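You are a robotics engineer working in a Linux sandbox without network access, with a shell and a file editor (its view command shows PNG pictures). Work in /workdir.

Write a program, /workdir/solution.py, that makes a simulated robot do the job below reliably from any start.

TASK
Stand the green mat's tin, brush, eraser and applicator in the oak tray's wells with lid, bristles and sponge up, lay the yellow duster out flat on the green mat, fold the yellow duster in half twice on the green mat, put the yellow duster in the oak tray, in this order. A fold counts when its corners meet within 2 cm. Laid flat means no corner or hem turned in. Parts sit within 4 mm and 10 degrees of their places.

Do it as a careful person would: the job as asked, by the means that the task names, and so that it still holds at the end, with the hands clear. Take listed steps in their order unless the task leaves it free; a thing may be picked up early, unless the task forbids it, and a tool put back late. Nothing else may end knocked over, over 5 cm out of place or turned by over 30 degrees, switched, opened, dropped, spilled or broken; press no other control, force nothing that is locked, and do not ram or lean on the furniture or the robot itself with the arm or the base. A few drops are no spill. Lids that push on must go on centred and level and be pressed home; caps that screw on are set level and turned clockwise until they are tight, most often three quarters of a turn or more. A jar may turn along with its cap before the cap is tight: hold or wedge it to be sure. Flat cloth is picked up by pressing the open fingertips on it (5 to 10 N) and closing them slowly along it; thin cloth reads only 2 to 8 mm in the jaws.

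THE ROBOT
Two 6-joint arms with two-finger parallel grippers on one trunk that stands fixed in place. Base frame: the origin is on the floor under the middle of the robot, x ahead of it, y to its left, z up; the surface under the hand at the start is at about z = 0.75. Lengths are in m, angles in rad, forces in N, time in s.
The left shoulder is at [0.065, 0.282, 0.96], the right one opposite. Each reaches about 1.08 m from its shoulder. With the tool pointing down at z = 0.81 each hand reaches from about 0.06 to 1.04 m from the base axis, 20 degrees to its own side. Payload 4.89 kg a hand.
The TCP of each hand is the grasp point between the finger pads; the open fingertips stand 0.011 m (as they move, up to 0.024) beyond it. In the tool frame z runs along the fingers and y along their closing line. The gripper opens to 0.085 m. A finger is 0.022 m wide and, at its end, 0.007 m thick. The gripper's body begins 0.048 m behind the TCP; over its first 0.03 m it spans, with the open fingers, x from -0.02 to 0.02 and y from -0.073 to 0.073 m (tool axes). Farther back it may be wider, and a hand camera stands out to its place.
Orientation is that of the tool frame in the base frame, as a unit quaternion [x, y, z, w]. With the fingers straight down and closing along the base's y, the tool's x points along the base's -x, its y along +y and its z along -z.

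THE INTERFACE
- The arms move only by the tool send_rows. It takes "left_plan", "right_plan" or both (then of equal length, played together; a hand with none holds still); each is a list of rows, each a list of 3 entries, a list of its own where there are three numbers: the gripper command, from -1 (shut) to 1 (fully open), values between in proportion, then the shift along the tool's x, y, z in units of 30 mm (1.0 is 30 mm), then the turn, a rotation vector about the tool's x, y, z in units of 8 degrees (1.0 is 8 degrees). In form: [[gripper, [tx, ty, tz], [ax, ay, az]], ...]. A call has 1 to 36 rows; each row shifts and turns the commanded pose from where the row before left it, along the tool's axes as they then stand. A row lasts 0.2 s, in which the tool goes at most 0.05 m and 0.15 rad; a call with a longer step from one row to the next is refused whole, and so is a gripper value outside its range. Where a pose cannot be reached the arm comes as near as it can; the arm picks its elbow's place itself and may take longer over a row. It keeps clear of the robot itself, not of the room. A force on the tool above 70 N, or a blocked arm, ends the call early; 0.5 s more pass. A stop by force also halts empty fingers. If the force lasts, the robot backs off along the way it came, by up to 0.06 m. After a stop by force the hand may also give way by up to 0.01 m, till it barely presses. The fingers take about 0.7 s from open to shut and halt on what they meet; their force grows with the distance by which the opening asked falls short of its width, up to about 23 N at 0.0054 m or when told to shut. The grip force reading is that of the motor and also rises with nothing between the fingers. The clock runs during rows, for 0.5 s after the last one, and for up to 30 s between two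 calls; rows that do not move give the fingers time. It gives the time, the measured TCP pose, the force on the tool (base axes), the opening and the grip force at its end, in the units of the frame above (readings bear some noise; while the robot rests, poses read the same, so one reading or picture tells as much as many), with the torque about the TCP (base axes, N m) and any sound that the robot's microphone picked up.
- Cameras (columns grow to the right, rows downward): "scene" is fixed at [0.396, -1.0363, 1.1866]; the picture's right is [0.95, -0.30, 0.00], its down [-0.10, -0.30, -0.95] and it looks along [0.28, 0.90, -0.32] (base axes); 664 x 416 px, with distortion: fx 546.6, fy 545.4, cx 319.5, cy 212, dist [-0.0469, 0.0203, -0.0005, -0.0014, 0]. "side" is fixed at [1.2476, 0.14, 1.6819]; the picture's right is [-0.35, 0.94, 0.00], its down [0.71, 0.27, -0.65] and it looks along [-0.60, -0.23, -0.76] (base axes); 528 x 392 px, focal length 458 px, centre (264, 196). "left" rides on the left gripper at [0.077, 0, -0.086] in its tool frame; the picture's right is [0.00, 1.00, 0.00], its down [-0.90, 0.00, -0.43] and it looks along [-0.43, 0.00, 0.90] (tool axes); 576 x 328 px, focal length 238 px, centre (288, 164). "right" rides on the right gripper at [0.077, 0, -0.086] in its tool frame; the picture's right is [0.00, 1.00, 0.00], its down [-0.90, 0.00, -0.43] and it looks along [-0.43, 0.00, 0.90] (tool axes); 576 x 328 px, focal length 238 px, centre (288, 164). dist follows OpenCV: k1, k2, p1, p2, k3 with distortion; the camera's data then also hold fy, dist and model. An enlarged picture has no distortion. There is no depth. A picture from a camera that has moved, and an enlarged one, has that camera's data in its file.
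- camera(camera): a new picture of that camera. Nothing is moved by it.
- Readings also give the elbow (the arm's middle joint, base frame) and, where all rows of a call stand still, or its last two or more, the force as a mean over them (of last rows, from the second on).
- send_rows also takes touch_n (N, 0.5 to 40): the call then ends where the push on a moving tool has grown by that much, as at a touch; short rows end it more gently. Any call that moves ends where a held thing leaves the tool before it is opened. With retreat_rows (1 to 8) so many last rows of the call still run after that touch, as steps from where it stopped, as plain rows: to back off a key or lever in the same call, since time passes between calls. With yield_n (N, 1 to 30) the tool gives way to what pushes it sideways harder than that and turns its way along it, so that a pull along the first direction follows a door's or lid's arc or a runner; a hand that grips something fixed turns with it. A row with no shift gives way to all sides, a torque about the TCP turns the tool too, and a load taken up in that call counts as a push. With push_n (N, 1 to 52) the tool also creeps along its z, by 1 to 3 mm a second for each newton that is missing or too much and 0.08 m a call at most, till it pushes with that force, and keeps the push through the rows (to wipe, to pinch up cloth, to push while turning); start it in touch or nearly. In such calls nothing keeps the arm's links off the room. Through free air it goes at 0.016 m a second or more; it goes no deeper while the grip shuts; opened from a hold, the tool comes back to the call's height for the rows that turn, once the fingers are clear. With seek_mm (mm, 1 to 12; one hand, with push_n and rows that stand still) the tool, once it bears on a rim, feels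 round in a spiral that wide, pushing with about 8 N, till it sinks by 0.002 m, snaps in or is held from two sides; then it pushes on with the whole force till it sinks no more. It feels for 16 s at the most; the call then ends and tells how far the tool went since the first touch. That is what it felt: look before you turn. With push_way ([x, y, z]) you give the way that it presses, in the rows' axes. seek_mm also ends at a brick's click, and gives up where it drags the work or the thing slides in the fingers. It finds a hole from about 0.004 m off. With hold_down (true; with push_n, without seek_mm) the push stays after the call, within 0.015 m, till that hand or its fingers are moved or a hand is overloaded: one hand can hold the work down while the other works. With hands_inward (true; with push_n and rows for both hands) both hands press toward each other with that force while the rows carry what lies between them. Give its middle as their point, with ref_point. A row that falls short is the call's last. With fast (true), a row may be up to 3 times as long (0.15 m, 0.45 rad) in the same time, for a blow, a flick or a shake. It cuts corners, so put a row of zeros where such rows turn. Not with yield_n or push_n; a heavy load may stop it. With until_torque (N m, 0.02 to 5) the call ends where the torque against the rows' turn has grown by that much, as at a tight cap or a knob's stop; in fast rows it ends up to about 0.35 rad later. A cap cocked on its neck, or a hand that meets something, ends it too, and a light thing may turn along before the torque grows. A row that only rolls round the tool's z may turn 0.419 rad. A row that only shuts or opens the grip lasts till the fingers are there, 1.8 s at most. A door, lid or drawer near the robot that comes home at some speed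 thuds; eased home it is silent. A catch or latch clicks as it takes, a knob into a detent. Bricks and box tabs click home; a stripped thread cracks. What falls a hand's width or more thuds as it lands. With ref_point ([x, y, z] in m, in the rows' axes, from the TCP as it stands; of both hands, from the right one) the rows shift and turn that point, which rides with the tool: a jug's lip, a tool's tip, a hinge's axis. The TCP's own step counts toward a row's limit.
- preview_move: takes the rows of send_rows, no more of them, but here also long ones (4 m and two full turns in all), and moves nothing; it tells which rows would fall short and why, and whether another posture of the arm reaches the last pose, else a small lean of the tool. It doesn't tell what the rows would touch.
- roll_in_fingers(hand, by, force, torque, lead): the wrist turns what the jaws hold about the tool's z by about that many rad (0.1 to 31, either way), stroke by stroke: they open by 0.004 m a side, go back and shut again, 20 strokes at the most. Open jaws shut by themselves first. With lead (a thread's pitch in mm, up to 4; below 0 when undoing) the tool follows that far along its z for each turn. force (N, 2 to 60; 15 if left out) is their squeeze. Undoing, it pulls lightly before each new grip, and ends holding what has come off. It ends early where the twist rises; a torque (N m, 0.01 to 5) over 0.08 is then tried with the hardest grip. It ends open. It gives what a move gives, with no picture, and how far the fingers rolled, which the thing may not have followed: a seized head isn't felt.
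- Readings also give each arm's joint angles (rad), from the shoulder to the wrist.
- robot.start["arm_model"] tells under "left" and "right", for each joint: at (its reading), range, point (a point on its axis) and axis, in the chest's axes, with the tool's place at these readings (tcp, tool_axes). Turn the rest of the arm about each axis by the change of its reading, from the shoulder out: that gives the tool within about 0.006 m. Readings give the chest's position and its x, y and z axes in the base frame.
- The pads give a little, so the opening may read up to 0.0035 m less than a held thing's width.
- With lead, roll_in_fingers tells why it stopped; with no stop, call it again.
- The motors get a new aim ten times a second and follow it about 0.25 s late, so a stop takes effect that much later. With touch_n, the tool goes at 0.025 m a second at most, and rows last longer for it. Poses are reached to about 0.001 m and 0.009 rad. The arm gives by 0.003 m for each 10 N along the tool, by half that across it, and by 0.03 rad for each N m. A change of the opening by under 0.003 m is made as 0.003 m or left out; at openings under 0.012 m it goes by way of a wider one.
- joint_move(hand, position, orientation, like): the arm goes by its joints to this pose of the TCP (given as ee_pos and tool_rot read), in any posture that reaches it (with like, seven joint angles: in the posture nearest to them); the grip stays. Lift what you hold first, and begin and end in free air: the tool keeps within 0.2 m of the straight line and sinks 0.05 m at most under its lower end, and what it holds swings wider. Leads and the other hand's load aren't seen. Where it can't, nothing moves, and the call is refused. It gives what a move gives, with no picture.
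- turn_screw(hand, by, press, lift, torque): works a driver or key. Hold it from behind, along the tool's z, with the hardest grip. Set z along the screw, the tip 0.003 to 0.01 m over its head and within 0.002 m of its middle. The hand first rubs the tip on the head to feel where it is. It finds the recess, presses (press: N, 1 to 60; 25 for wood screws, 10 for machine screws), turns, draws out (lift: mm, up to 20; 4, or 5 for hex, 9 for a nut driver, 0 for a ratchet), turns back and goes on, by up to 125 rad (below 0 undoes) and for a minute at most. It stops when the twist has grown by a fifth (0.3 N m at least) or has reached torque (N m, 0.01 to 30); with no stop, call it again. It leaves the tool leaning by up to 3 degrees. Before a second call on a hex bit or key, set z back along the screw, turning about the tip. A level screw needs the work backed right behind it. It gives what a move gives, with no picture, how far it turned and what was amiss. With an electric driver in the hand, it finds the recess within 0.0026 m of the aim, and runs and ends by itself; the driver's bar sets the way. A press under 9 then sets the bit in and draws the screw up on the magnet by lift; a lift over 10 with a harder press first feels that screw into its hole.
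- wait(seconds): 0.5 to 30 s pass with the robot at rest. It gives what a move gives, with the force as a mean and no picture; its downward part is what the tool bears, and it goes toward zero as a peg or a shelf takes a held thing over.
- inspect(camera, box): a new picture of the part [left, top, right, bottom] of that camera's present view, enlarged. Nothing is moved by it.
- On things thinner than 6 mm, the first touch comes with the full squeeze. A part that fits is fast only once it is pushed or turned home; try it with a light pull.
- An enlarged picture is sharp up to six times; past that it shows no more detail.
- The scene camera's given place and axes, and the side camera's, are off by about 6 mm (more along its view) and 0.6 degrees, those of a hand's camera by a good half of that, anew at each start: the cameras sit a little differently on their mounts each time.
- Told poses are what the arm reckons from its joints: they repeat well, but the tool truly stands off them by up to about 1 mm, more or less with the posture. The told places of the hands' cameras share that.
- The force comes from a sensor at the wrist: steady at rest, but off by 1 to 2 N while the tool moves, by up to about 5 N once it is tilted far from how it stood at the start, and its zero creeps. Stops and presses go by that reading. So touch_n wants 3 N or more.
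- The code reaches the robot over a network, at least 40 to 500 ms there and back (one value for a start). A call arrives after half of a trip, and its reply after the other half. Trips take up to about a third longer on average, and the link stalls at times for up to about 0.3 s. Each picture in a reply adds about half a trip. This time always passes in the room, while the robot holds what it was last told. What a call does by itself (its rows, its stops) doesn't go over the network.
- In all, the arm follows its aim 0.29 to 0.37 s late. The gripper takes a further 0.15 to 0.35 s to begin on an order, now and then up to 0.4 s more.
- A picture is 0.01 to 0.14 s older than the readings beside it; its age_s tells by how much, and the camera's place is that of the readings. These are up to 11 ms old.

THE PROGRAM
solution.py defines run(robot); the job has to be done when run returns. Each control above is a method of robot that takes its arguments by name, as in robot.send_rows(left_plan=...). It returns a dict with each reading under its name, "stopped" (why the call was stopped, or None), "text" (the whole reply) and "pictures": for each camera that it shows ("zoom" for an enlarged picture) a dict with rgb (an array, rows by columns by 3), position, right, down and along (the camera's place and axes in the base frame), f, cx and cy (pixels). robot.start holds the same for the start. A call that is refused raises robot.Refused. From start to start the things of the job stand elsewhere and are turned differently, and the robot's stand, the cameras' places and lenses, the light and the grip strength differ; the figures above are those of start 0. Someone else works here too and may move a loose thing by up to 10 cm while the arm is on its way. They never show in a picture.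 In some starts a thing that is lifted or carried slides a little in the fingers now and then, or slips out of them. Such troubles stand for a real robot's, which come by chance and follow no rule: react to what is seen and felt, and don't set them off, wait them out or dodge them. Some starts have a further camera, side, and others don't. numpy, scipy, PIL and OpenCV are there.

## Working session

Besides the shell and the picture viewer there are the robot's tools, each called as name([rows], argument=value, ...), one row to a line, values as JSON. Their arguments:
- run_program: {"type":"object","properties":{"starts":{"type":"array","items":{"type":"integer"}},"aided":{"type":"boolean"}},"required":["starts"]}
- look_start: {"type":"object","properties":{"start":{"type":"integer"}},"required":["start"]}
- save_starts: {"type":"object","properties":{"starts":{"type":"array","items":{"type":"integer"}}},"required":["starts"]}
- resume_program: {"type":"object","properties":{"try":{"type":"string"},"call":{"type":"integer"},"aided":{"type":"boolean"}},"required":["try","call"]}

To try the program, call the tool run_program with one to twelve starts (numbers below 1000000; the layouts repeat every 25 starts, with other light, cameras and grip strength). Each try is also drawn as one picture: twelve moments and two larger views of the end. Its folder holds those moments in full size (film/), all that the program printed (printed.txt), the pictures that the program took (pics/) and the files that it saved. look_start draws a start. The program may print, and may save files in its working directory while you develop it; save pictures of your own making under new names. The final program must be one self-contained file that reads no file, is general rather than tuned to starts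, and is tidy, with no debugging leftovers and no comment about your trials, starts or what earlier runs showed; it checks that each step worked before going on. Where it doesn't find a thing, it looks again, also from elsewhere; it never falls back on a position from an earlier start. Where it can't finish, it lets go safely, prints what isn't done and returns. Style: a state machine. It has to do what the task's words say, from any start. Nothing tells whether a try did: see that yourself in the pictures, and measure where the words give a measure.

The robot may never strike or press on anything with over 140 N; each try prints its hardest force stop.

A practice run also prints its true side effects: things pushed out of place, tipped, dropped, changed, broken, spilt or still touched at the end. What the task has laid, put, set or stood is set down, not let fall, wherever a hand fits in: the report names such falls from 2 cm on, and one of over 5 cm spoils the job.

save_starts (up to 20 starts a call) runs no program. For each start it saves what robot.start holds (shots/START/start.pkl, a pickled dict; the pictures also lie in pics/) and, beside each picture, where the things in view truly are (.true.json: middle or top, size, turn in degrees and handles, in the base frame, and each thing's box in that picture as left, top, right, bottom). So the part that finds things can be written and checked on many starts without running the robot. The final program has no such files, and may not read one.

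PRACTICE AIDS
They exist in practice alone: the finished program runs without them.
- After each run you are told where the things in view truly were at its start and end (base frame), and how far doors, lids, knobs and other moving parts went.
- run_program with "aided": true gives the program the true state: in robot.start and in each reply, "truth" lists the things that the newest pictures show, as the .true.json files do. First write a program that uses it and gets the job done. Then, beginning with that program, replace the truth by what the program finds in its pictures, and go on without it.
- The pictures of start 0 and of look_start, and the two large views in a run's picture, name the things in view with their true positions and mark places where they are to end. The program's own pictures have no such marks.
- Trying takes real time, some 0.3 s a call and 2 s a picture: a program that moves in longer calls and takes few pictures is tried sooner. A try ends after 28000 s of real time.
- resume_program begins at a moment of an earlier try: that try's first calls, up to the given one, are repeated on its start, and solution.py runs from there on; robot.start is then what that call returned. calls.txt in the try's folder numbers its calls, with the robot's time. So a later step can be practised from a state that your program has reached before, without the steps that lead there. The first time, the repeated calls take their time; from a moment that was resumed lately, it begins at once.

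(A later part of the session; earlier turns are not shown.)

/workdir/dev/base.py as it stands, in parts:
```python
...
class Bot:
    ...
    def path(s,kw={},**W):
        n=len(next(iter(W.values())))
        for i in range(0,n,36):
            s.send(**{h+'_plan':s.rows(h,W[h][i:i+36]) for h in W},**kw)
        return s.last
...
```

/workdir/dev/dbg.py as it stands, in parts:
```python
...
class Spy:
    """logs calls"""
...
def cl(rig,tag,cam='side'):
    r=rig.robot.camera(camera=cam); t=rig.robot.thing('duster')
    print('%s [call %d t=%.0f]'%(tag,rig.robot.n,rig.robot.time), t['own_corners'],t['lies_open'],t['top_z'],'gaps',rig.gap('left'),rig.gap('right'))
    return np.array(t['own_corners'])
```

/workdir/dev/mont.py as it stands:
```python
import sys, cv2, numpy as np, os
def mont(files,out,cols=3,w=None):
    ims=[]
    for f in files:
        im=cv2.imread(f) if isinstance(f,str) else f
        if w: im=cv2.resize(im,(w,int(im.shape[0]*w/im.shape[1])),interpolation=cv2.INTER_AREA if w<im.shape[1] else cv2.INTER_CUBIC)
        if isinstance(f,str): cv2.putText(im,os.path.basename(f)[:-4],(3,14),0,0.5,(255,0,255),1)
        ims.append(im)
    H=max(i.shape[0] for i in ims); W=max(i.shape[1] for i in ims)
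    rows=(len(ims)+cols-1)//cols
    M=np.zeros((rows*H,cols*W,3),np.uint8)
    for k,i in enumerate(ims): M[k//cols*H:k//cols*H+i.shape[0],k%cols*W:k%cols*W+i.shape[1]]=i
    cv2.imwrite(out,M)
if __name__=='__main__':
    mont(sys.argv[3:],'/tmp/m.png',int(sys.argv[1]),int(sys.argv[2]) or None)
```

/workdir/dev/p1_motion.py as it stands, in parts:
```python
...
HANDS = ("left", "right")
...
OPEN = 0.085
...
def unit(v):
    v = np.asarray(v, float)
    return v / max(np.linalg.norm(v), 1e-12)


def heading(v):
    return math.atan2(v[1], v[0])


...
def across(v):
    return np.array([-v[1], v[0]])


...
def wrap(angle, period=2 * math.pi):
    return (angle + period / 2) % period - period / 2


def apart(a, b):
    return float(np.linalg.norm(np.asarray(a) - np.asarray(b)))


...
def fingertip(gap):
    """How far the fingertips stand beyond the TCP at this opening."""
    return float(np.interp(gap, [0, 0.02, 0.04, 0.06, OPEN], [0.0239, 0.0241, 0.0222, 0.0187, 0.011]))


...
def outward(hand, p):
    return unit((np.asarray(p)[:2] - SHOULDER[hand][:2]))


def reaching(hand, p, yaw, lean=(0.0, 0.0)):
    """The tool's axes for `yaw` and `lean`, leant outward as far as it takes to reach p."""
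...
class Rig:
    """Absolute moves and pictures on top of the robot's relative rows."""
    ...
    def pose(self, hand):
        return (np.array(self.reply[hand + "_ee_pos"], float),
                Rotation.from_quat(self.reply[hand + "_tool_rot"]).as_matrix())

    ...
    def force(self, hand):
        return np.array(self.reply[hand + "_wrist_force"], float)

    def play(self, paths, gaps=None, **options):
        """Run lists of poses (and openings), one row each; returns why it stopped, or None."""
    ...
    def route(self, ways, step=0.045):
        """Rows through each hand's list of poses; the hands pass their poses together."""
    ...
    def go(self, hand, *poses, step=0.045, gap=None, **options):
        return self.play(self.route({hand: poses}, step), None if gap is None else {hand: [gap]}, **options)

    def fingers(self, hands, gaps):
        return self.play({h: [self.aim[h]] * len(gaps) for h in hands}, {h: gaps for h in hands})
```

View /tmp/m.png

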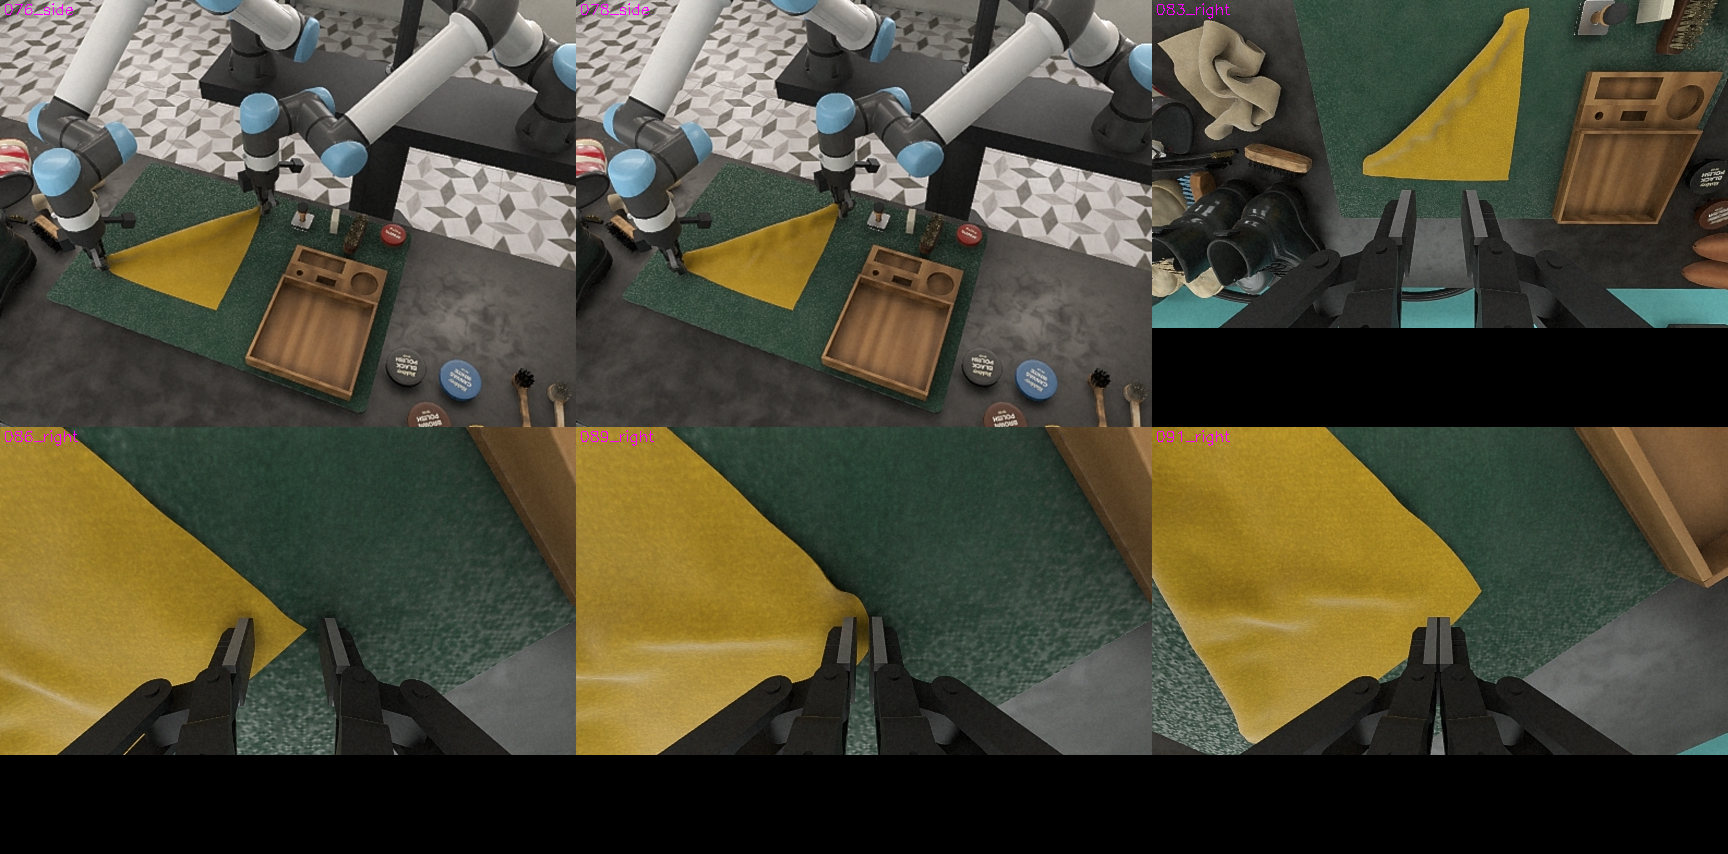

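```bash
cd /workdir; sed -n 64,68p runs/009_start0/calls.txt; cat > solution.py <<'E'
import sys, os, time
sys.path.insert(0,'/workdir/dev')
from p1_motion import *
from dbg import *
MAT=0.759
def run(robot):
    robot=Spy(robot); r=Rig(robot)
    P=lambda h,x,y,z,yaw=0,lean=(0,0):(np.array([x,y,z]),reaching(h,np.array([x,y,z]),yaw,lean))
    C=cl(r,'tri','right')
    for gap,inset,ang,push in [(0.035,0.015,0,7),(0.045,0.018,0,7),(0.045,0.026,0,7),(0.04,0.025,90,7),(0.04,0.025,45,7)]:
        tip=C[0][:2]; o=unit(tip-(C[1]+C[3])[:2]/2)
        g=tip-o*inset; yaw=heading(o)-math.pi/2+math.radians(ang)
        r.go('right',P('right',*g,0.80,yaw),gap=gap)
        r.go('right',P('right',*g,MAT+fingertip(gap)+0.001,yaw),step=0.01)
        r.play({'right':[r.aim['right']]*3},push_n=push); print(r.force('right'),r.pose('right')[0])
        gaps=list(np.linspace(gap,0,10))+[0,0]
        r.play({'right':[r.aim['right']]*len(gaps)},{'right':gaps},push_n=push); print(r.force('right'),r.pose('right')[0]); cl(r,'shut %s'%((gap,inset,ang),),'right')
        r.go('right',P('right',*(g-o*0.02),0.84,yaw),step=0.02); cl(r,'lift','right')
        r.go('right',P('right',*g,0.788,yaw),step=0.02); r.fingers(['right'],[0.03]); r.go('right',P('right',*g,0.84,yaw))
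        C=cl(r,'back','side')
E
```

```text
64 89.7 s send_rows
65 92.3 s send_rows
66 92.4 s camera
67 94.9 s send_rows
68 96.2 s send_rows
```

resume_program(try="009_start0", call=66, aided=true)

```text
start 0: the program ran to its end; ended at 189 s after 56 calls; force stops 0; side effects: none; picture: runs/010_start0/film.png
truly, at the start (base frame, m): red dubbin tin middle [0.521, 0.118, 0.773], turned 77.0 degrees; goat-hair buffing brush middle [0.54, 0.037, 0.779], turned -4.0 degrees; sponge-tipped applicator middle [0.542, -0.092, 0.794], turned -90.0 degrees; suede eraser middle [0.527, -0.018, 0.781], turned 10.0 degrees; yellow duster middle [0.605, 0.263, 0.768], its own corners [[0.503, 0.282, 0.759], [0.525, 0.203, 0.759], [0.692, 0.275, 0.751], [0.612, 0.379, 0.751]], 28% lying open; green mat top [0.7, -0.31, 0.759], turned 180.0 degrees; oak tray top [0.808, 0.025, 0.765], turned 180.0 degrees; green mat middle [0.7, -0.19, 0.754], turned -90.0 degrees; steel applicator holder middle [0.542, -0.092, 0.766], turned -90.0 degrees; canvas white lid middle [0.8, 0.31, 0.764], turned -105.0 degrees; canvas white tin middle [0.8, 0.31, 0.758], turned -105.0 degrees; oak valet tray middle [0.762, 0.025, 0.774], turned -90.0 degrees; black polish lid middle [0.81, 0.21, 0.764], turned -80.0 degrees; black polish dauber middle [0.812, 0.43, 0.764], turned 10.0 degrees; black polish tin middle [0.81, 0.21, 0.758], turned -80.0 degrees; white-bristled dauber middle [0.813, 0.49, 0.764], turned 5.0 degrees
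truly, at the end (base frame, m): red dubbin tin middle [0.521, 0.118, 0.773], turned 77.0 degrees; goat-hair buffing brush middle [0.54, 0.037, 0.779], turned -4.0 degrees; sponge-tipped applicator middle [0.542, -0.092, 0.794], turned -90.0 degrees; suede eraser middle [0.527, -0.018, 0.781], turned 10.0 degrees; yellow duster middle [0.73, -0.269, 0.765], its own corners [[0.849, -0.154, 0.76], [0.568, -0.153, 0.76], [0.791, -0.214, 0.76], [0.841, -0.431, 0.76]], 57% lying open; green mat top [0.7, -0.31, 0.759], turned 180.0 degrees; oak tray top [0.808, 0.025, 0.765], turned 180.0 degrees; green mat middle [0.7, -0.19, 0.754], turned -90.0 degrees; oak valet tray middle [0.762, 0.025, 0.774], turned -90.0 degrees; steel applicator holder middle [0.542, -0.092, 0.766], turned -90.0 degrees; black polish lid middle [0.81, 0.21, 0.764], turned -80.0 degrees; canvas white lid middle [0.8, 0.31, 0.764], turned -105.0 degrees; canvas white tin middle [0.8, 0.31, 0.758], turned -105.0 degrees
78, 0.76], [0.79, -0.216, 0.76], [0.81, -0.472, 0.76]] 0.57 0.79 gaps 0.0248 0.002
lift [call 8 t=109] [[0.799, -0.207, 0.813], [0.54, -0.177, 0.76], [0.79, -0.216, 0.76], [0.813, -0.467, 0.76]] 0.54 0.821 gaps 0.0248 0.002
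back [call 12 t=113] [[0.824, -0.18, 0.76], [0.54, -0.177, 0.76], [0.79, -0.216, 0.76], [0.813, -0.467, 0.76]] 0.57 0.789 gaps 0.0248 0.03
[-0.6 -0.1  7.3] [ 0.8115 -0.1919  0.7817]
[-2.4 -2.9  7.1] [ 0.8113 -0.1923  0.7839]
shut (0.045, 0.018, 0) [call 17 t=125] [[0.813, -0.194, 0.763], [0.55, -0.171, 0.76], [0.791, -0.216, 0.76], [0.822, -0.457, 0.76]] 0.57 0.794 gaps 0.0248 0.0028
lift [call 19 t=126] [[0.798, -0.208, 0.817], [0.55, -0.171, 0.76], [0.791, -0.216, 0.76], [0.822, -0.457, 0.76]] 0.55 0.828 gaps 0.0248 0.002
back [call 23 t=131] [[0.836, -0.176, 0.76], [0.55, -0.171, 0.76], [0.791, -0.216, 0.76], [0.822, -0.457, 0.76]] 0.58 0.793 gaps 0.0248 0.0304
[-2.  -0.5  8.2] [ 0.8167 -0.1933  0.7819]
[ 0.3 -1.1  8. ] [ 0.8171 -0.193   0.7843]
shut (0.045, 0.026, 0) [call 28 t=143] [[0.822, -0.188, 0.759], [0.557, -0.166, 0.76], [0.791, -0.216, 0.76], [0.826, -0.447, 0.76]] 0.57 0.796 gaps 0.0248 0.0032
lift [call 30 t=145] [[0.814, -0.203, 0.806], [0.557, -0.166, 0.76], [0.791, -0.216, 0.76], [0.831, -0.444, 0.76]] 0.55 0.819 gaps 0.0248 0.002
back [call 34 t=149] [[0.839, -0.181, 0.76], [0.557, -0.166, 0.76], [0.791, -0.216, 0.76], [0.831, -0.443, 0.76]] 0.58 0.794 gaps 0.0248 0.03
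[-1.9 -0.9  6.8] [ 0.8192 -0.1974  0.7827]
[ 0.2 -1.3  6.9] [ 0.8202 -0.1971  0.7841]
shut (0.04, 0.025, 90) [call 39 t=163] [[0.85, -0.174, 0.767], [0.561, -0.161, 0.76], [0.791, -0.215, 0.76], [0.839, -0.436, 0.76]] 0.57 0.795 gaps 0.0248 0.0024
lift [call 41 t=164] [[0.835, -0.188, 0.818], [0.563, -0.158, 0.76], [0.791, -0.215, 0.76], [0.84, -0.435, 0.76]] 0.55 0.828 gaps 0.0248 0.002
back [call 45 t=168] [[0.848, -0.164, 0.76], [0.563, -0.158, 0.76], [0.791, -0.215, 0.76], [0.84, -0.435, 0.76]] 0.58 0.793 gaps 0.0248 0.03
[-0.7  0.1  6.6] [ 0.8291 -0.1812  0.7823]
[-0.2 -3.8  6.4] [ 0.8299 -0.1827  0.7844]
shut (0.04, 0.025, 45) [call 50 t=182] [[0.851, -0.176, 0.771], [0.564, -0.157, 0.76], [0.791, -0.214, 0.76], [0.84, -0.434, 0.76]] 0.57 0.797 gaps 0.0248 0.008
lift [call 52 t=184] [[0.838, -0.193, 0.818], [0.565, -0.156, 0.76], [0.791, -0.214, 0.76], [0.841, -0.431, 0.76]] 0.53 0.827 gaps 0.0248 0.0028
back [call 56 t=188] [[0.849, -0.154, 0.76], [0.568, -0.153, 0.76], [0.791, -0.214, 0.76], [0.841, -0.431, 0.76]] 0.57 0.796 gaps 0.0248 0.0296
```

```bash
cd /workdir; python3 dev/mont.py 4 480 $(ls runs/010_start0/pics/*right.png | tail -n 10 ); head -n 8 runs/010_start0/printed.txt; sed -n 2,13p runs/010_start0/log.txt | cut -c1-330
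```

```text
tri [call 1 t=92] [[0.822, -0.182, 0.76], [0.528, -0.188, 0.76], [0.789, -0.217, 0.76], [0.809, -0.475, 0.76]] 0.56 0.788 gaps 0.0248 0.0248
[-0.4 -0.1  6.5] [ 0.8106 -0.1924  0.7829]
[-2.4 -2.7  8.2] [ 0.8107 -0.193   0.784 ]
shut (0.035, 0.015, 0) [call 6 t=107] [[0.812, -0.195, 0.759], [0.538, -0.178, 0.76], [0.79, -0.216, 0.76], [0.81, -0.472, 0.76]] 0.57 0.79 gaps 0.0248 0.002
lift [call 8 t=109] [[0.799, -0.207, 0.813], [0.54, -0.177, 0.76], [0.79, -0.216, 0.76], [0.813, -0.467, 0.76]] 0.54 0.821 gaps 0.0248 0.002
back [call 12 t=113] [[0.824, -0.18, 0.76], [0.54, -0.177, 0.76], [0.79, -0.216, 0.76], [0.813, -0.467, 0.76]] 0.57 0.789 gaps 0.0248 0.03
[-0.6 -0.1  7.3] [ 0.8115 -0.1919  0.7817]
[-2.4 -2.9  7.1] [ 0.8113 -0.1923  0.7839]
2 send_rows {'right_plan': 8} real=1.6 stopped=None time=95.0 left_ee_pos=[0.5009, 0.0998, 1.0014] left_wrist_force=[-0.5, -0.3, 0.3] left_finger_gap=0.0248 left_finger_force=0.0 right_ee_pos=[0.8103, -0.1923, 0.7994] right_wrist_force=[-0.1, -0.6, -0.4] right_finger_gap=0.0348 right_finger_force=0.1
3 send_rows {'right_plan': 2} real=1.3 stopped=None time=96.1 left_ee_pos=[0.5007, 0.0997, 1.0015] left_wrist_force=[-0.3, -0.5, 0.4] left_finger_gap=0.0248 left_finger_force=0.1 right_ee_pos=[0.8105, -0.1925, 0.7831] right_wrist_force=[-0.4, 0.2, 2.9] right_finger_gap=0.0348 right_finger_force=0.3
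4 send_rows {'right_plan': 3, 'push_n': 7} real=3.6 stopped=None time=97.5 left_ee_pos=[0.5006, 0.0997, 1.0015] left_wrist_force=[-0.4, -0.4, 0.3] left_mean force=[-0.39, -0.41, 0.3] left_finger_gap=0.0248 left_finger_force=0.0 right_ee_pos=[0.8106, -0.1924, 0.7829] right_wrist_force=[-0.4, -0.1, 6.5] right_mean force=[-0.65, 0.
5 send_rows {'right_plan': 12, 'push_n': 7} real=27.4 stopped=None time=107.3 left_ee_pos=[0.5005, 0.0997, 1.0016] left_wrist_force=[-0.6, -0.3, 0.4] left_mean force=[-0.59, -0.41, 0.33] left_finger_gap=0.0248 left_finger_force=0.0 right_ee_pos=[0.8107, -0.193, 0.784] right_wrist_force=[-2.4, -2.7, 8.2] right_mean force=[-2.37, 
6 camera {'camera': 'right'} real=1.1 stopped=None taken=
7 send_rows {'right_plan': 3} real=3.3 stopped=None time=108.8 left_ee_pos=[0.5008, 0.0997, 1.0014] left_wrist_force=[-0.9, -0.7, 0.2] left_finger_gap=0.0248 left_finger_force=0.0 right_ee_pos=[0.7971, -0.2057, 0.8373] right_wrist_force=[0.1, -0.2, 0.0] right_finger_gap=0.002 right_finger_force=11.6
8 camera {'camera': 'right'} real=0.7 stopped=None taken=
9 send_rows {'right_plan': 3} real=3.0 stopped=None time=110.3 left_ee_pos=[0.5007, 0.0997, 1.0015] left_wrist_force=[-0.7, -0.6, 0.1] left_finger_gap=0.0248 left_finger_force=0.0 right_ee_pos=[0.8108, -0.1917, 0.7853] right_wrist_force=[-0.7, -0.5, 0.9] right_finger_gap=0.002 right_finger_force=11.7
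10 send_rows {'right_plan': 1} real=2.4 stopped=None time=111.6 left_ee_pos=[0.5008, 0.0997, 1.0014] left_wrist_force=[-0.8, -0.6, -0.1] left_mean force=[-0.73, -0.65, 0.07] left_finger_gap=0.0248 left_finger_force=0.0 right_ee_pos=[0.8108, -0.192, 0.7844] right_wrist_force=[-0.3, 0.1, 0.3] right_mean force=[-0.24, -0.12, 0.46] 
11 send_rows {'right_plan': 2} real=1.5 stopped=None time=112.7 left_ee_pos=[0.5008, 0.0997, 1.0014] left_wrist_force=[-0.3, -0.2, -0.1] left_finger_gap=0.0248 left_finger_force=0.1 right_ee_pos=[0.8111, -0.192, 0.8365] right_wrist_force=[-0.3, -1.1, -0.5] right_finger_gap=0.03 right_finger_force=0.2
12 camera {'camera': 'side'} real=0.6 stopped=None taken=
13 send_rows {'right_plan': 1} real=0.9 stopped=None time=114.4 left_ee_pos=[0.5008, 0.0997, 1.0014] left_wrist_force=[-0.2, -0.4, -0.1] left_finger_gap=0.0248 left_finger_force=0.1 right_ee_pos=[0.811, -0.192, 0.7971] right_wrist_force=[0.5, -0.3, 0.2] right_finger_gap=0.0448 right_finger_force=0.1
```

View /tmp/m.png

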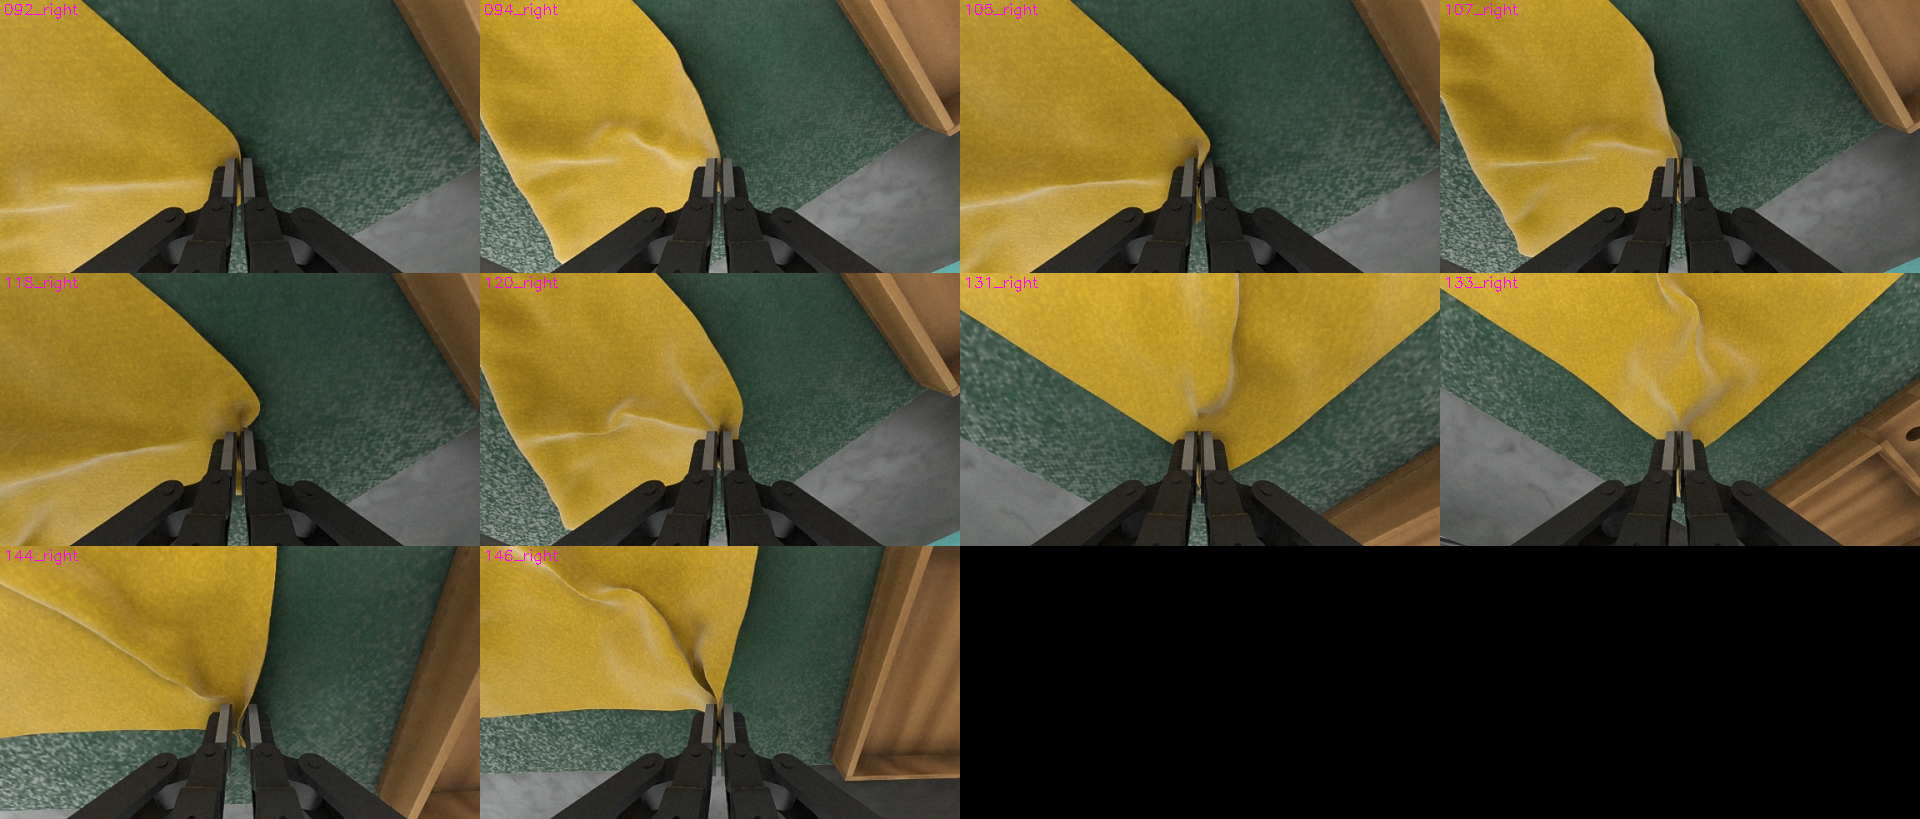

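```bash
cd /workdir
cat > dev/x.py <<'E'
import sys, os, time
from p1_motion import *
from dbg import *
MAT=0.759
P=lambda h,x,y,z,yaw=0,lean=(0,0):(np.array([x,y,z]),reaching(h,np.array([x,y,z]),yaw,lean))
def near_yaw(h,g,yaw):
    a=heading(outward(h,g)); return a+wrap(yaw-a,math.pi)
def pinch(r,grips,gap=0.035,push=7,n=4,z=MAT):
    """grips: hand->(xy,yaw)"""
    r.play(r.route({h:[P(h,*g,0.83,y)] for h,(g,y) in grips.items()}),{h:[gap] for h in grips})
    r.play(r.route({h:[P(h,*g,z+fingertip(gap)+0.001,y)] for h,(g,y) in grips.items()},0.015))
    for h in grips:
        gaps=[gap]*2+list(np.linspace(gap,0,n+1)[1:])
        r.play({h:[r.aim[h]]*len(gaps)},{h:gaps},push_n=push); print('pinch',h,r.force(h),r.pose(h)[0],r.gap(h))
def arch(h,a,b,yaw,peak,z0,z1,n=20,lean=(0,0)):
    out=[]
    for k in range(1,n+1):
        t=k/n; s=(1-math.cos(math.pi*t))/2*0.5+t*0.5
        xy=a+(b-a)*s; z=z0+(z1-z0)*s+peak*math.sin(math.pi*s)**0.9
        out.append(P(h,*xy,z,yaw,np.array(lean)*s))
    return out
def park(r,look=(0.62,-0.33,1.08)):
    r.play(r.route({h:[(r.aim[h][0]*[1,1,0]+[0,0,max(0.86,r.aim[h][0][2])],r.aim[h][1])] for h in HANDS}))
    r.play(r.route({'left':[P('left',0.5,0.1,1.0)],'right':[P('right',*look)]}),{h:[OPEN] for h in HANDS})
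E
cat > solution.py <<'E'
import sys
sys.path.insert(0,'/workdir/dev')
from x import *
def run(robot):
    robot=Spy(robot); r=Rig(robot)
    C=cl(r,'tri','right')
    tip=C[0][:2]; o=unit(tip-(C[1]+C[3])[:2]/2)
    g=tip-o*0.015; yaw=heading(o)-math.pi/2
    pinch(r,{'right':(g,yaw)})
    goal=C[2][:2]-o*(0.424-0.012)
    r.play({'right':arch('right',g,goal,yaw,0.15,0.785,0.788,24)}); cl(r,'over','side')
    r.fingers(['right'],[0.03]); cl(r,'open','right')
    park(r); C=cl(r,'flat','right'); print([round(apart(C[i],C[i-1]),3) for i in range(4)],apart(C[0],C[2]),apart(C[1],C[3]))
    # fold near edge to far edge
    L,Rr=C[1][:2],C[0][:2]; Lf,Rf=C[2][:2],C[3][:2]; mid=C[:,:2].mean(0)
    G={}
    for h,c in(('left',L),('right',Rr)):
        o=unit(c-mid); G[h]=(c-o*0.015,near_yaw(h,c,heading(o)-math.pi/2))
    pinch(r,G); C=cl(r,'pinched')
    W={}
    for h,c in(('left',C[2][:2]),('right',C[3][:2])):
        o=unit(c-mid); W[h]=arch(h,G[h][0],c-o*0.012,G[h][1],0.11,0.785,0.79,20)
    r.play(W); cl(r,'over'); robot.camera(camera='scene')
    r.fingers(HANDS,[0.03]); cl(r,'open')
    park(r,(0.7,-0.33,1.05)); C=cl(r,'fold1','right')
E
```

```text
(no output)
```

resume_program(try="009_start0", call=66, aided=true)

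```text
start 0: the program ran to its end; ended at 148 s after 24 calls; force stops 0; side effects: none; picture: runs/011_start0/film.png
truly, at the start (base frame, m): red dubbin tin middle [0.521, 0.118, 0.773], turned 77.0 degrees; goat-hair buffing brush middle [0.54, 0.037, 0.779], turned -4.0 degrees; sponge-tipped applicator middle [0.542, -0.092, 0.794], turned -90.0 degrees; suede eraser middle [0.527, -0.018, 0.781], turned 10.0 degrees; yellow duster middle [0.605, 0.263, 0.768], its own corners [[0.503, 0.282, 0.759], [0.525, 0.203, 0.759], [0.692, 0.275, 0.751], [0.612, 0.379, 0.751]], 28% lying open; green mat top [0.7, -0.31, 0.759], turned 180.0 degrees; oak tray top [0.808, 0.025, 0.765], turned 180.0 degrees; green mat middle [0.7, -0.19, 0.754], turned -90.0 degrees; steel applicator holder middle [0.542, -0.092, 0.766], turned -90.0 degrees; canvas white lid middle [0.8, 0.31, 0.764], turned -105.0 degrees; canvas white tin middle [0.8, 0.31, 0.758], turned -105.0 degrees; oak valet tray middle [0.762, 0.025, 0.774], turned -90.0 degrees; black polish lid middle [0.81, 0.21, 0.764], turned -80.0 degrees; black polish dauber middle [0.812, 0.43, 0.764], turned 10.0 degrees; black polish tin middle [0.81, 0.21, 0.758], turned -80.0 degrees; white-bristled dauber middle [0.813, 0.49, 0.764], turned 5.0 degrees
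truly, at the end (base frame, m): red dubbin tin middle [0.521, 0.118, 0.773], turned 77.0 degrees; goat-hair buffing brush middle [0.54, 0.037, 0.779], turned -4.0 degrees; sponge-tipped applicator middle [0.542, -0.092, 0.794], turned -90.0 degrees; suede eraser middle [0.527, -0.018, 0.781], turned 10.0 degrees; yellow duster middle [0.72, -0.365, 0.765], its own corners [[0.752, -0.49, 0.786], [0.761, -0.241, 0.761], [0.78, -0.228, 0.76], [0.74, -0.511, 0.76]], 39% lying open; green mat top [0.7, -0.31, 0.759], turned 180.0 degrees; oak tray top [0.808, 0.025, 0.765], turned 180.0 degrees; steel applicator holder middle [0.542, -0.092, 0.766], turned -90.0 degrees; green mat middle [0.7, -0.19, 0.754], turned -90.0 degrees; oak valet tray middle [0.762, 0.025, 0.774], turned -90.0 degrees; black polish lid middle [0.81, 0.21, 0.764], turned -80.0 degrees; black polish tin middle [0.81, 0.21, 0.758], turned -80.0 degrees; black-bristled shoe brush middle [0.781, -0.631, 0.768], turned -108.0 degrees; canvas white lid middle [0.8, 0.31, 0.764], turned -105.0 degrees; canvas white tin middle [0.8, 0.31, 0.758], turned -105.0 degrees; beige rag middle [0.642, -0.669, 0.767], its own corners [[0.653, -0.675, 0.753], [0.725, -0.716, 0.753], [0.574, -0.772, 0.757], [0.57, -0.629, 0.753]], 38% lying open
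tri [call 1 t=92] [[0.822, -0.182, 0.76], [0.528, -0.188, 0.76], [0.789, -0.217, 0.76], [0.809, -0.475, 0.76]] 0.56 0.788 gaps 0.0248 0.0248
pinch right [-0.7 -0.2  6.2] [ 0.8105 -0.193   0.7842] 0.0016
over [call 6 t=109] [[0.497, -0.506, 0.762], [0.519, -0.235, 0.76], [0.777, -0.227, 0.76], [0.749, -0.504, 0.761]] 0.87 0.787 gaps 0.0248 0.0016
open [call 8 t=111] [[0.502, -0.492, 0.764], [0.519, -0.235, 0.76], [0.777, -0.227, 0.76], [0.749, -0.504, 0.761]] 0.86 0.787 gaps 0.0248 0.0296
flat [call 11 t=114] [[0.493, -0.503, 0.778], [0.519, -0.235, 0.76], [0.777, -0.227, 0.76], [0.75, -0.504, 0.761]] 0.87 0.787 gaps 0.0852 0.0852
[0.258, 0.27, 0.258, 0.278] 0.39642906048875887 0.3545743927584168
pinch left [-1.5 -0.8 10.6] [ 0.5293 -0.2473  0.7843] 0.008
pinch right [ 0.  -0.8  5.7] [ 0.5045 -0.4937  0.7845] 0.0016
pinched [call 16 t=135] [[0.5, -0.489, 0.76], [0.531, -0.244, 0.759], [0.777, -0.227, 0.76], [0.749, -0.505, 0.761]] 0.86 0.787 gaps 0.002 0.0016
over [call 18 t=140] [[0.737, -0.491, 0.762], [0.77, -0.248, 0.761], [0.78, -0.228, 0.76], [0.74, -0.511, 0.759]] 0.37 0.801 gaps 0.002 0.0016
open [call 21 t=142] [[0.751, -0.485, 0.782], [0.764, -0.239, 0.761], [0.78, -0.228, 0.759], [0.74, -0.511, 0.759]] 0.38 0.799 gaps 0.0304 0.0296
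fold1 [call 24 t=147] [[0.752, -0.49, 0.786], [0.761, -0.241, 0.761], [0.78, -0.228, 0.76], [0.74, -0.511, 0.76]] 0.39 0.798 gaps 0.0852 0.0852
```

```bash
cd /workdir; python3 dev/mont.py 4 480 $(ls runs/011_start0/pics/*.png | tail -n 8 )
```

```text
(no output)
```

View /tmp/m.png

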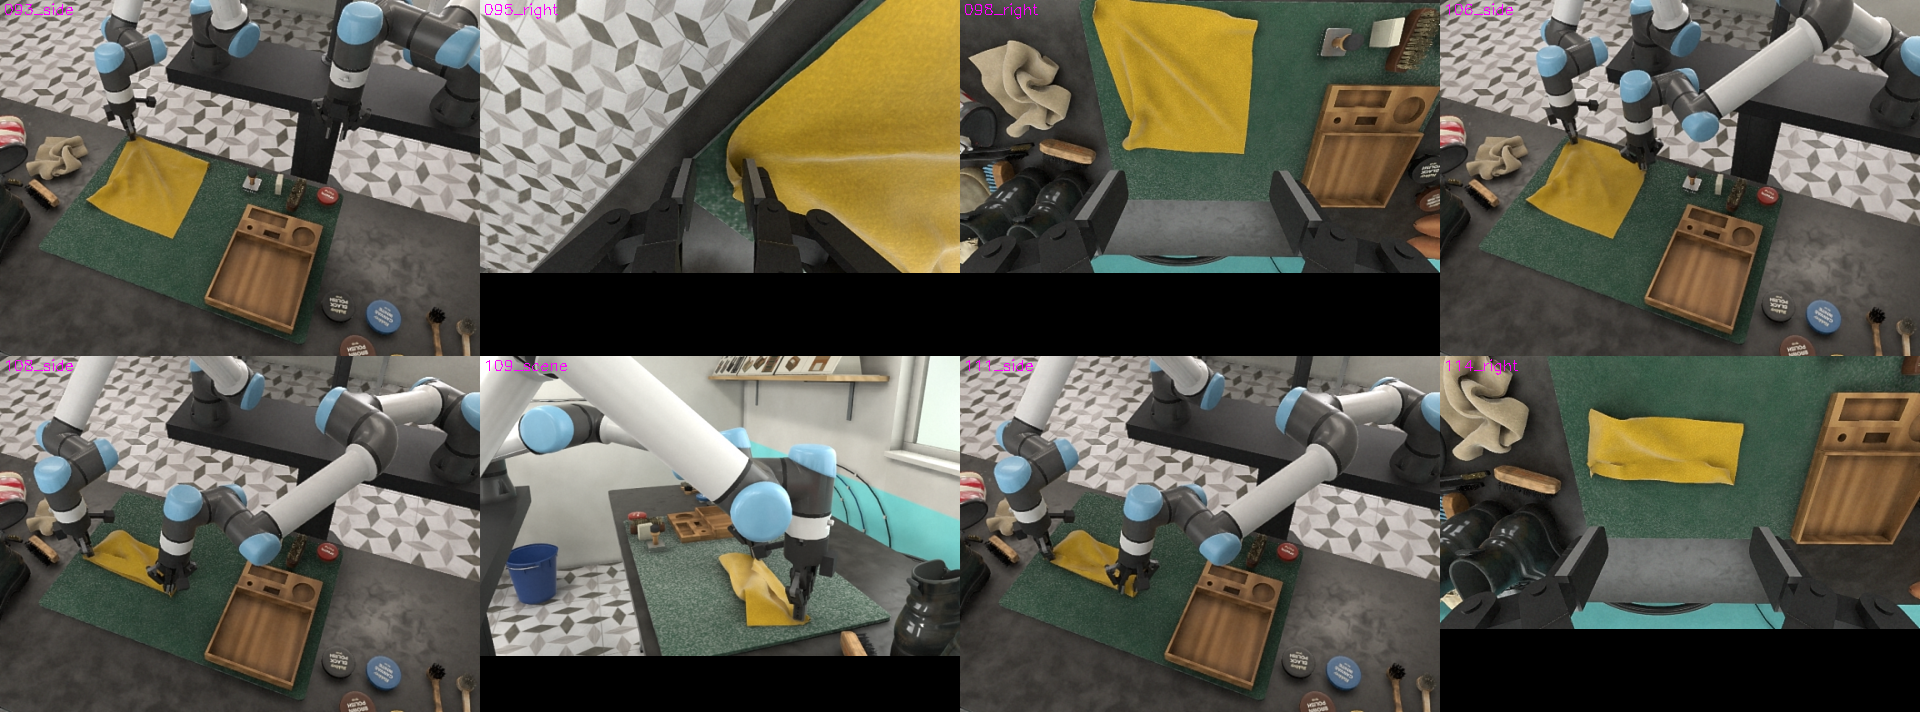

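```bash
cd /workdir
cat >> dev/x.py <<'E'
def pinch2(r,grips,gap=0.04,bite=0.028,push=7,n=3,z=MAT,side=0.012):
    """grips: hand->(point on hem, inward dir). inner finger pad face at `bite` inside hem; stays still."""
    Y={}; S={}
    for h,(e,d) in grips.items():
        Y[h]=near_yaw(h,e,heading(d)-math.pi/2); S[h]=e+d*bite
    r.play(r.route({h:[P(h,*(S[h]-grips[h][1]*gap/2),0.82,Y[h])] for h in grips}),{h:[gap] for h in grips})
    r.play(r.route({h:[P(h,*(S[h]-grips[h][1]*gap/2),z+fingertip(gap)+0.001,Y[h])] for h in grips},0.015))
    for h in grips:
        r.play({h:[r.aim[h]]*2},push_n=push)
        gaps=list(np.linspace(gap,0,n+1)[1:])+[0]*3
        p,R=r.aim[h]
        r.play({h:[(p+at(grips[h][1],0)*(gap-g)/2,R) for g in gaps]},{h:gaps},push_n=push); print('pinch',h,r.force(h),r.pose(h)[0],S[h],r.gap(h))
    return S,Y
def sides(C): print('   sides',[round(apart(C[i],C[i-1]),3) for i in range(4)],'diag %.3f %.3f'%(apart(C[0],C[2]),apart(C[1],C[3])))
E
cat > solution.py <<'E'
import sys
sys.path.insert(0,'/workdir/dev')
from x import *
def run(robot):
    robot=Spy(robot); r=Rig(robot)
    C=cl(r,'flat','right')[:,:2]
    e=unit(C[0]-C[1]); d=across(e); d*=np.sign(d@(C[2]-C[1]))
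    S,Y=pinch2(r,{'left':(C[1]+e*0.012,d),'right':(C[0]-e*0.012,d)},n=12); cl(r,'pinched')
    def both(cs,half):
        return {'left':[P('left',x,-0.30+half,z,-math.pi/2) for x,z in cs],'right':[P('right',x,-0.30-half,z,np.sign(Y['right'])*math.pi/2) for x,z in cs]}
    print(Y)
    r.play(r.route(both([(0.55,0.88),(0.68,1.07)],0.122),0.035)); C=cl(r,'hang'); sides(C)
    r.play(r.route(both([(0.80,1.07)],0.128),0.02)); C=cl(r,'hang'); sides(C); robot.camera(camera='scene'); print(r.force('left'),r.force('right'))
    r.play(r.route(both([(0.79,1.035),(0.60,0.83),(0.54,0.788)],0.128),0.015)); C=cl(r,'laid'); sides(C)
    r.fingers(HANDS,[0.02]); cl(r,'open')
    r.play(r.route(both([(0.52,0.83)],0.135),0.015))
    park(r,(0.58,-0.30,1.08)); C=cl(r,'flat','right'); sides(C)
E
```

```text
(no output)
```

resume_program(try="011_start0", call=77, aided=true)

```text
start 0: the program ran to its end; ended at 148 s after 21 calls; force stops 0; side effects: none; picture: runs/012_start0/film.png
truly, at the start (base frame, m): red dubbin tin middle [0.521, 0.118, 0.773], turned 77.0 degrees; goat-hair buffing brush middle [0.54, 0.037, 0.779], turned -4.0 degrees; sponge-tipped applicator middle [0.542, -0.092, 0.794], turned -90.0 degrees; suede eraser middle [0.527, -0.018, 0.781], turned 10.0 degrees; yellow duster middle [0.605, 0.263, 0.768], its own corners [[0.503, 0.282, 0.759], [0.525, 0.203, 0.759], [0.692, 0.275, 0.751], [0.612, 0.379, 0.751]], 28% lying open; green mat top [0.7, -0.31, 0.759], turned 180.0 degrees; oak tray top [0.808, 0.025, 0.765], turned 180.0 degrees; green mat middle [0.7, -0.19, 0.754], turned -90.0 degrees; steel applicator holder middle [0.542, -0.092, 0.766], turned -90.0 degrees; canvas white lid middle [0.8, 0.31, 0.764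], turned -105.0 degrees; canvas white tin middle [0.8, 0.31, 0.758], turned -105.0 degrees; oak valet tray middle [0.762, 0.025, 0.774], turned -90.0 degrees; black polish lid middle [0.81, 0.21, 0.764], turned -80.0 degrees; black polish dauber middle [0.812, 0.43, 0.764], turned 10.0 degrees; black polish tin middle [0.81, 0.21, 0.758], turned -80.0 degrees; white-bristled dauber middle [0.813, 0.49, 0.764], turned 5.0 degrees
truly, at the end (base frame, m): red dubbin tin middle [0.521, 0.118, 0.773], turned 77.0 degrees; goat-hair buffing brush middle [0.54, 0.037, 0.779], turned -4.0 degrees; sponge-tipped applicator middle [0.542, -0.092, 0.794], turned -90.0 degrees; suede eraser middle [0.527, -0.018, 0.781], turned 10.0 degrees; yellow duster middle [0.636, -0.299, 0.762], its own corners [[0.518, -0.446, 0.769], [0.537, -0.163, 0.76], [0.779, -0.146, 0.76], [0.778, -0.439, 0.762]], 86% lying open; green mat top [0.7, -0.31, 0.759], turned 180.0 degrees; oak tray top [0.808, 0.025, 0.765], turned 180.0 degrees; steel applicator holder middle [0.542, -0.092, 0.766], turned -90.0 degrees; oak valet tray middle [0.762, 0.025, 0.774], turned -90.0 degrees; green mat middle [0.7, -0.19, 0.754], turned -90.0 degrees; black polish lid middle [0.81, 0.21, 0.764], turned -80.0 degrees; black polish tin middle [0.81, 0.21, 0.758], turned -80.0 degrees; canvas white lid middle [0.8, 0.31, 0.764], turned -105.0 degrees; canvas white tin middle [0.8, 0.31, 0.758], turned -105.0 degrees
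flat [call 1 t=114] [[0.493, -0.503, 0.778], [0.519, -0.235, 0.76], [0.777, -0.227, 0.76], [0.75, -0.504, 0.761]] 0.87 0.787 gaps 0.0852 0.0852
pinch left [-4.9 -0.2  7.2] [ 0.5451 -0.251   0.7842] [ 0.54571042 -0.24964765] 0.002
pinch right [0.3 0.1 1. ] [ 0.5219 -0.4931  0.7844] [ 0.5220279 -0.4937598] 0.002
pinched [call 8 t=129] [[0.508, -0.505, 0.772], [0.546, -0.239, 0.761], [0.777, -0.227, 0.76], [0.748, -0.506, 0.761]] 0.8 0.79 gaps 0.002 0.002
{'left': -1.6675085946989336, 'right': -1.6675085946989336}
hang [call 10 t=132] [[0.666, -0.439, 1.055], [0.681, -0.166, 1.042], [0.72, -0.15, 0.809], [0.689, -0.438, 0.794]] 0.12 1.072 gaps 0.002 0.002
   sides [0.262, 0.274, 0.237, 0.29] diag 0.383 0.368
hang [call 12 t=134] [[0.785, -0.445, 1.056], [0.807, -0.166, 1.042], [0.841, -0.158, 0.811], [0.816, -0.438, 0.794]] 0.1 1.073 gaps 0.002 0.002
   sides [0.264, 0.28, 0.234, 0.282] diag 0.381 0.368
[ 0.3 -0.2  0.1] [ 0.7 -0.6 -0.4]
laid [call 15 t=141] [[0.529, -0.439, 0.774], [0.54, -0.16, 0.761], [0.779, -0.146, 0.76], [0.778, -0.439, 0.762]] 0.82 0.791 gaps 0.002 0.002
   sides [0.249, 0.28, 0.239, 0.293] diag 0.385 0.367
open [call 17 t=142] [[0.527, -0.444, 0.774], [0.539, -0.163, 0.761], [0.779, -0.146, 0.76], [0.778, -0.439, 0.762]] 0.84 0.788 gaps 0.02 0.02
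flat [call 21 t=148] [[0.518, -0.446, 0.769], [0.537, -0.163, 0.76], [0.779, -0.146, 0.76], [0.778, -0.439, 0.762]] 0.86 0.781 gaps 0.0848 0.0852
   sides [0.26, 0.284, 0.243, 0.293] diag 0.398 0.366
```

```bash
cd /workdir; python3 dev/mont.py 3 600 $(ls runs/012_start0/pics/*.png | tail -n 6 )
```

```text
(no output)
```

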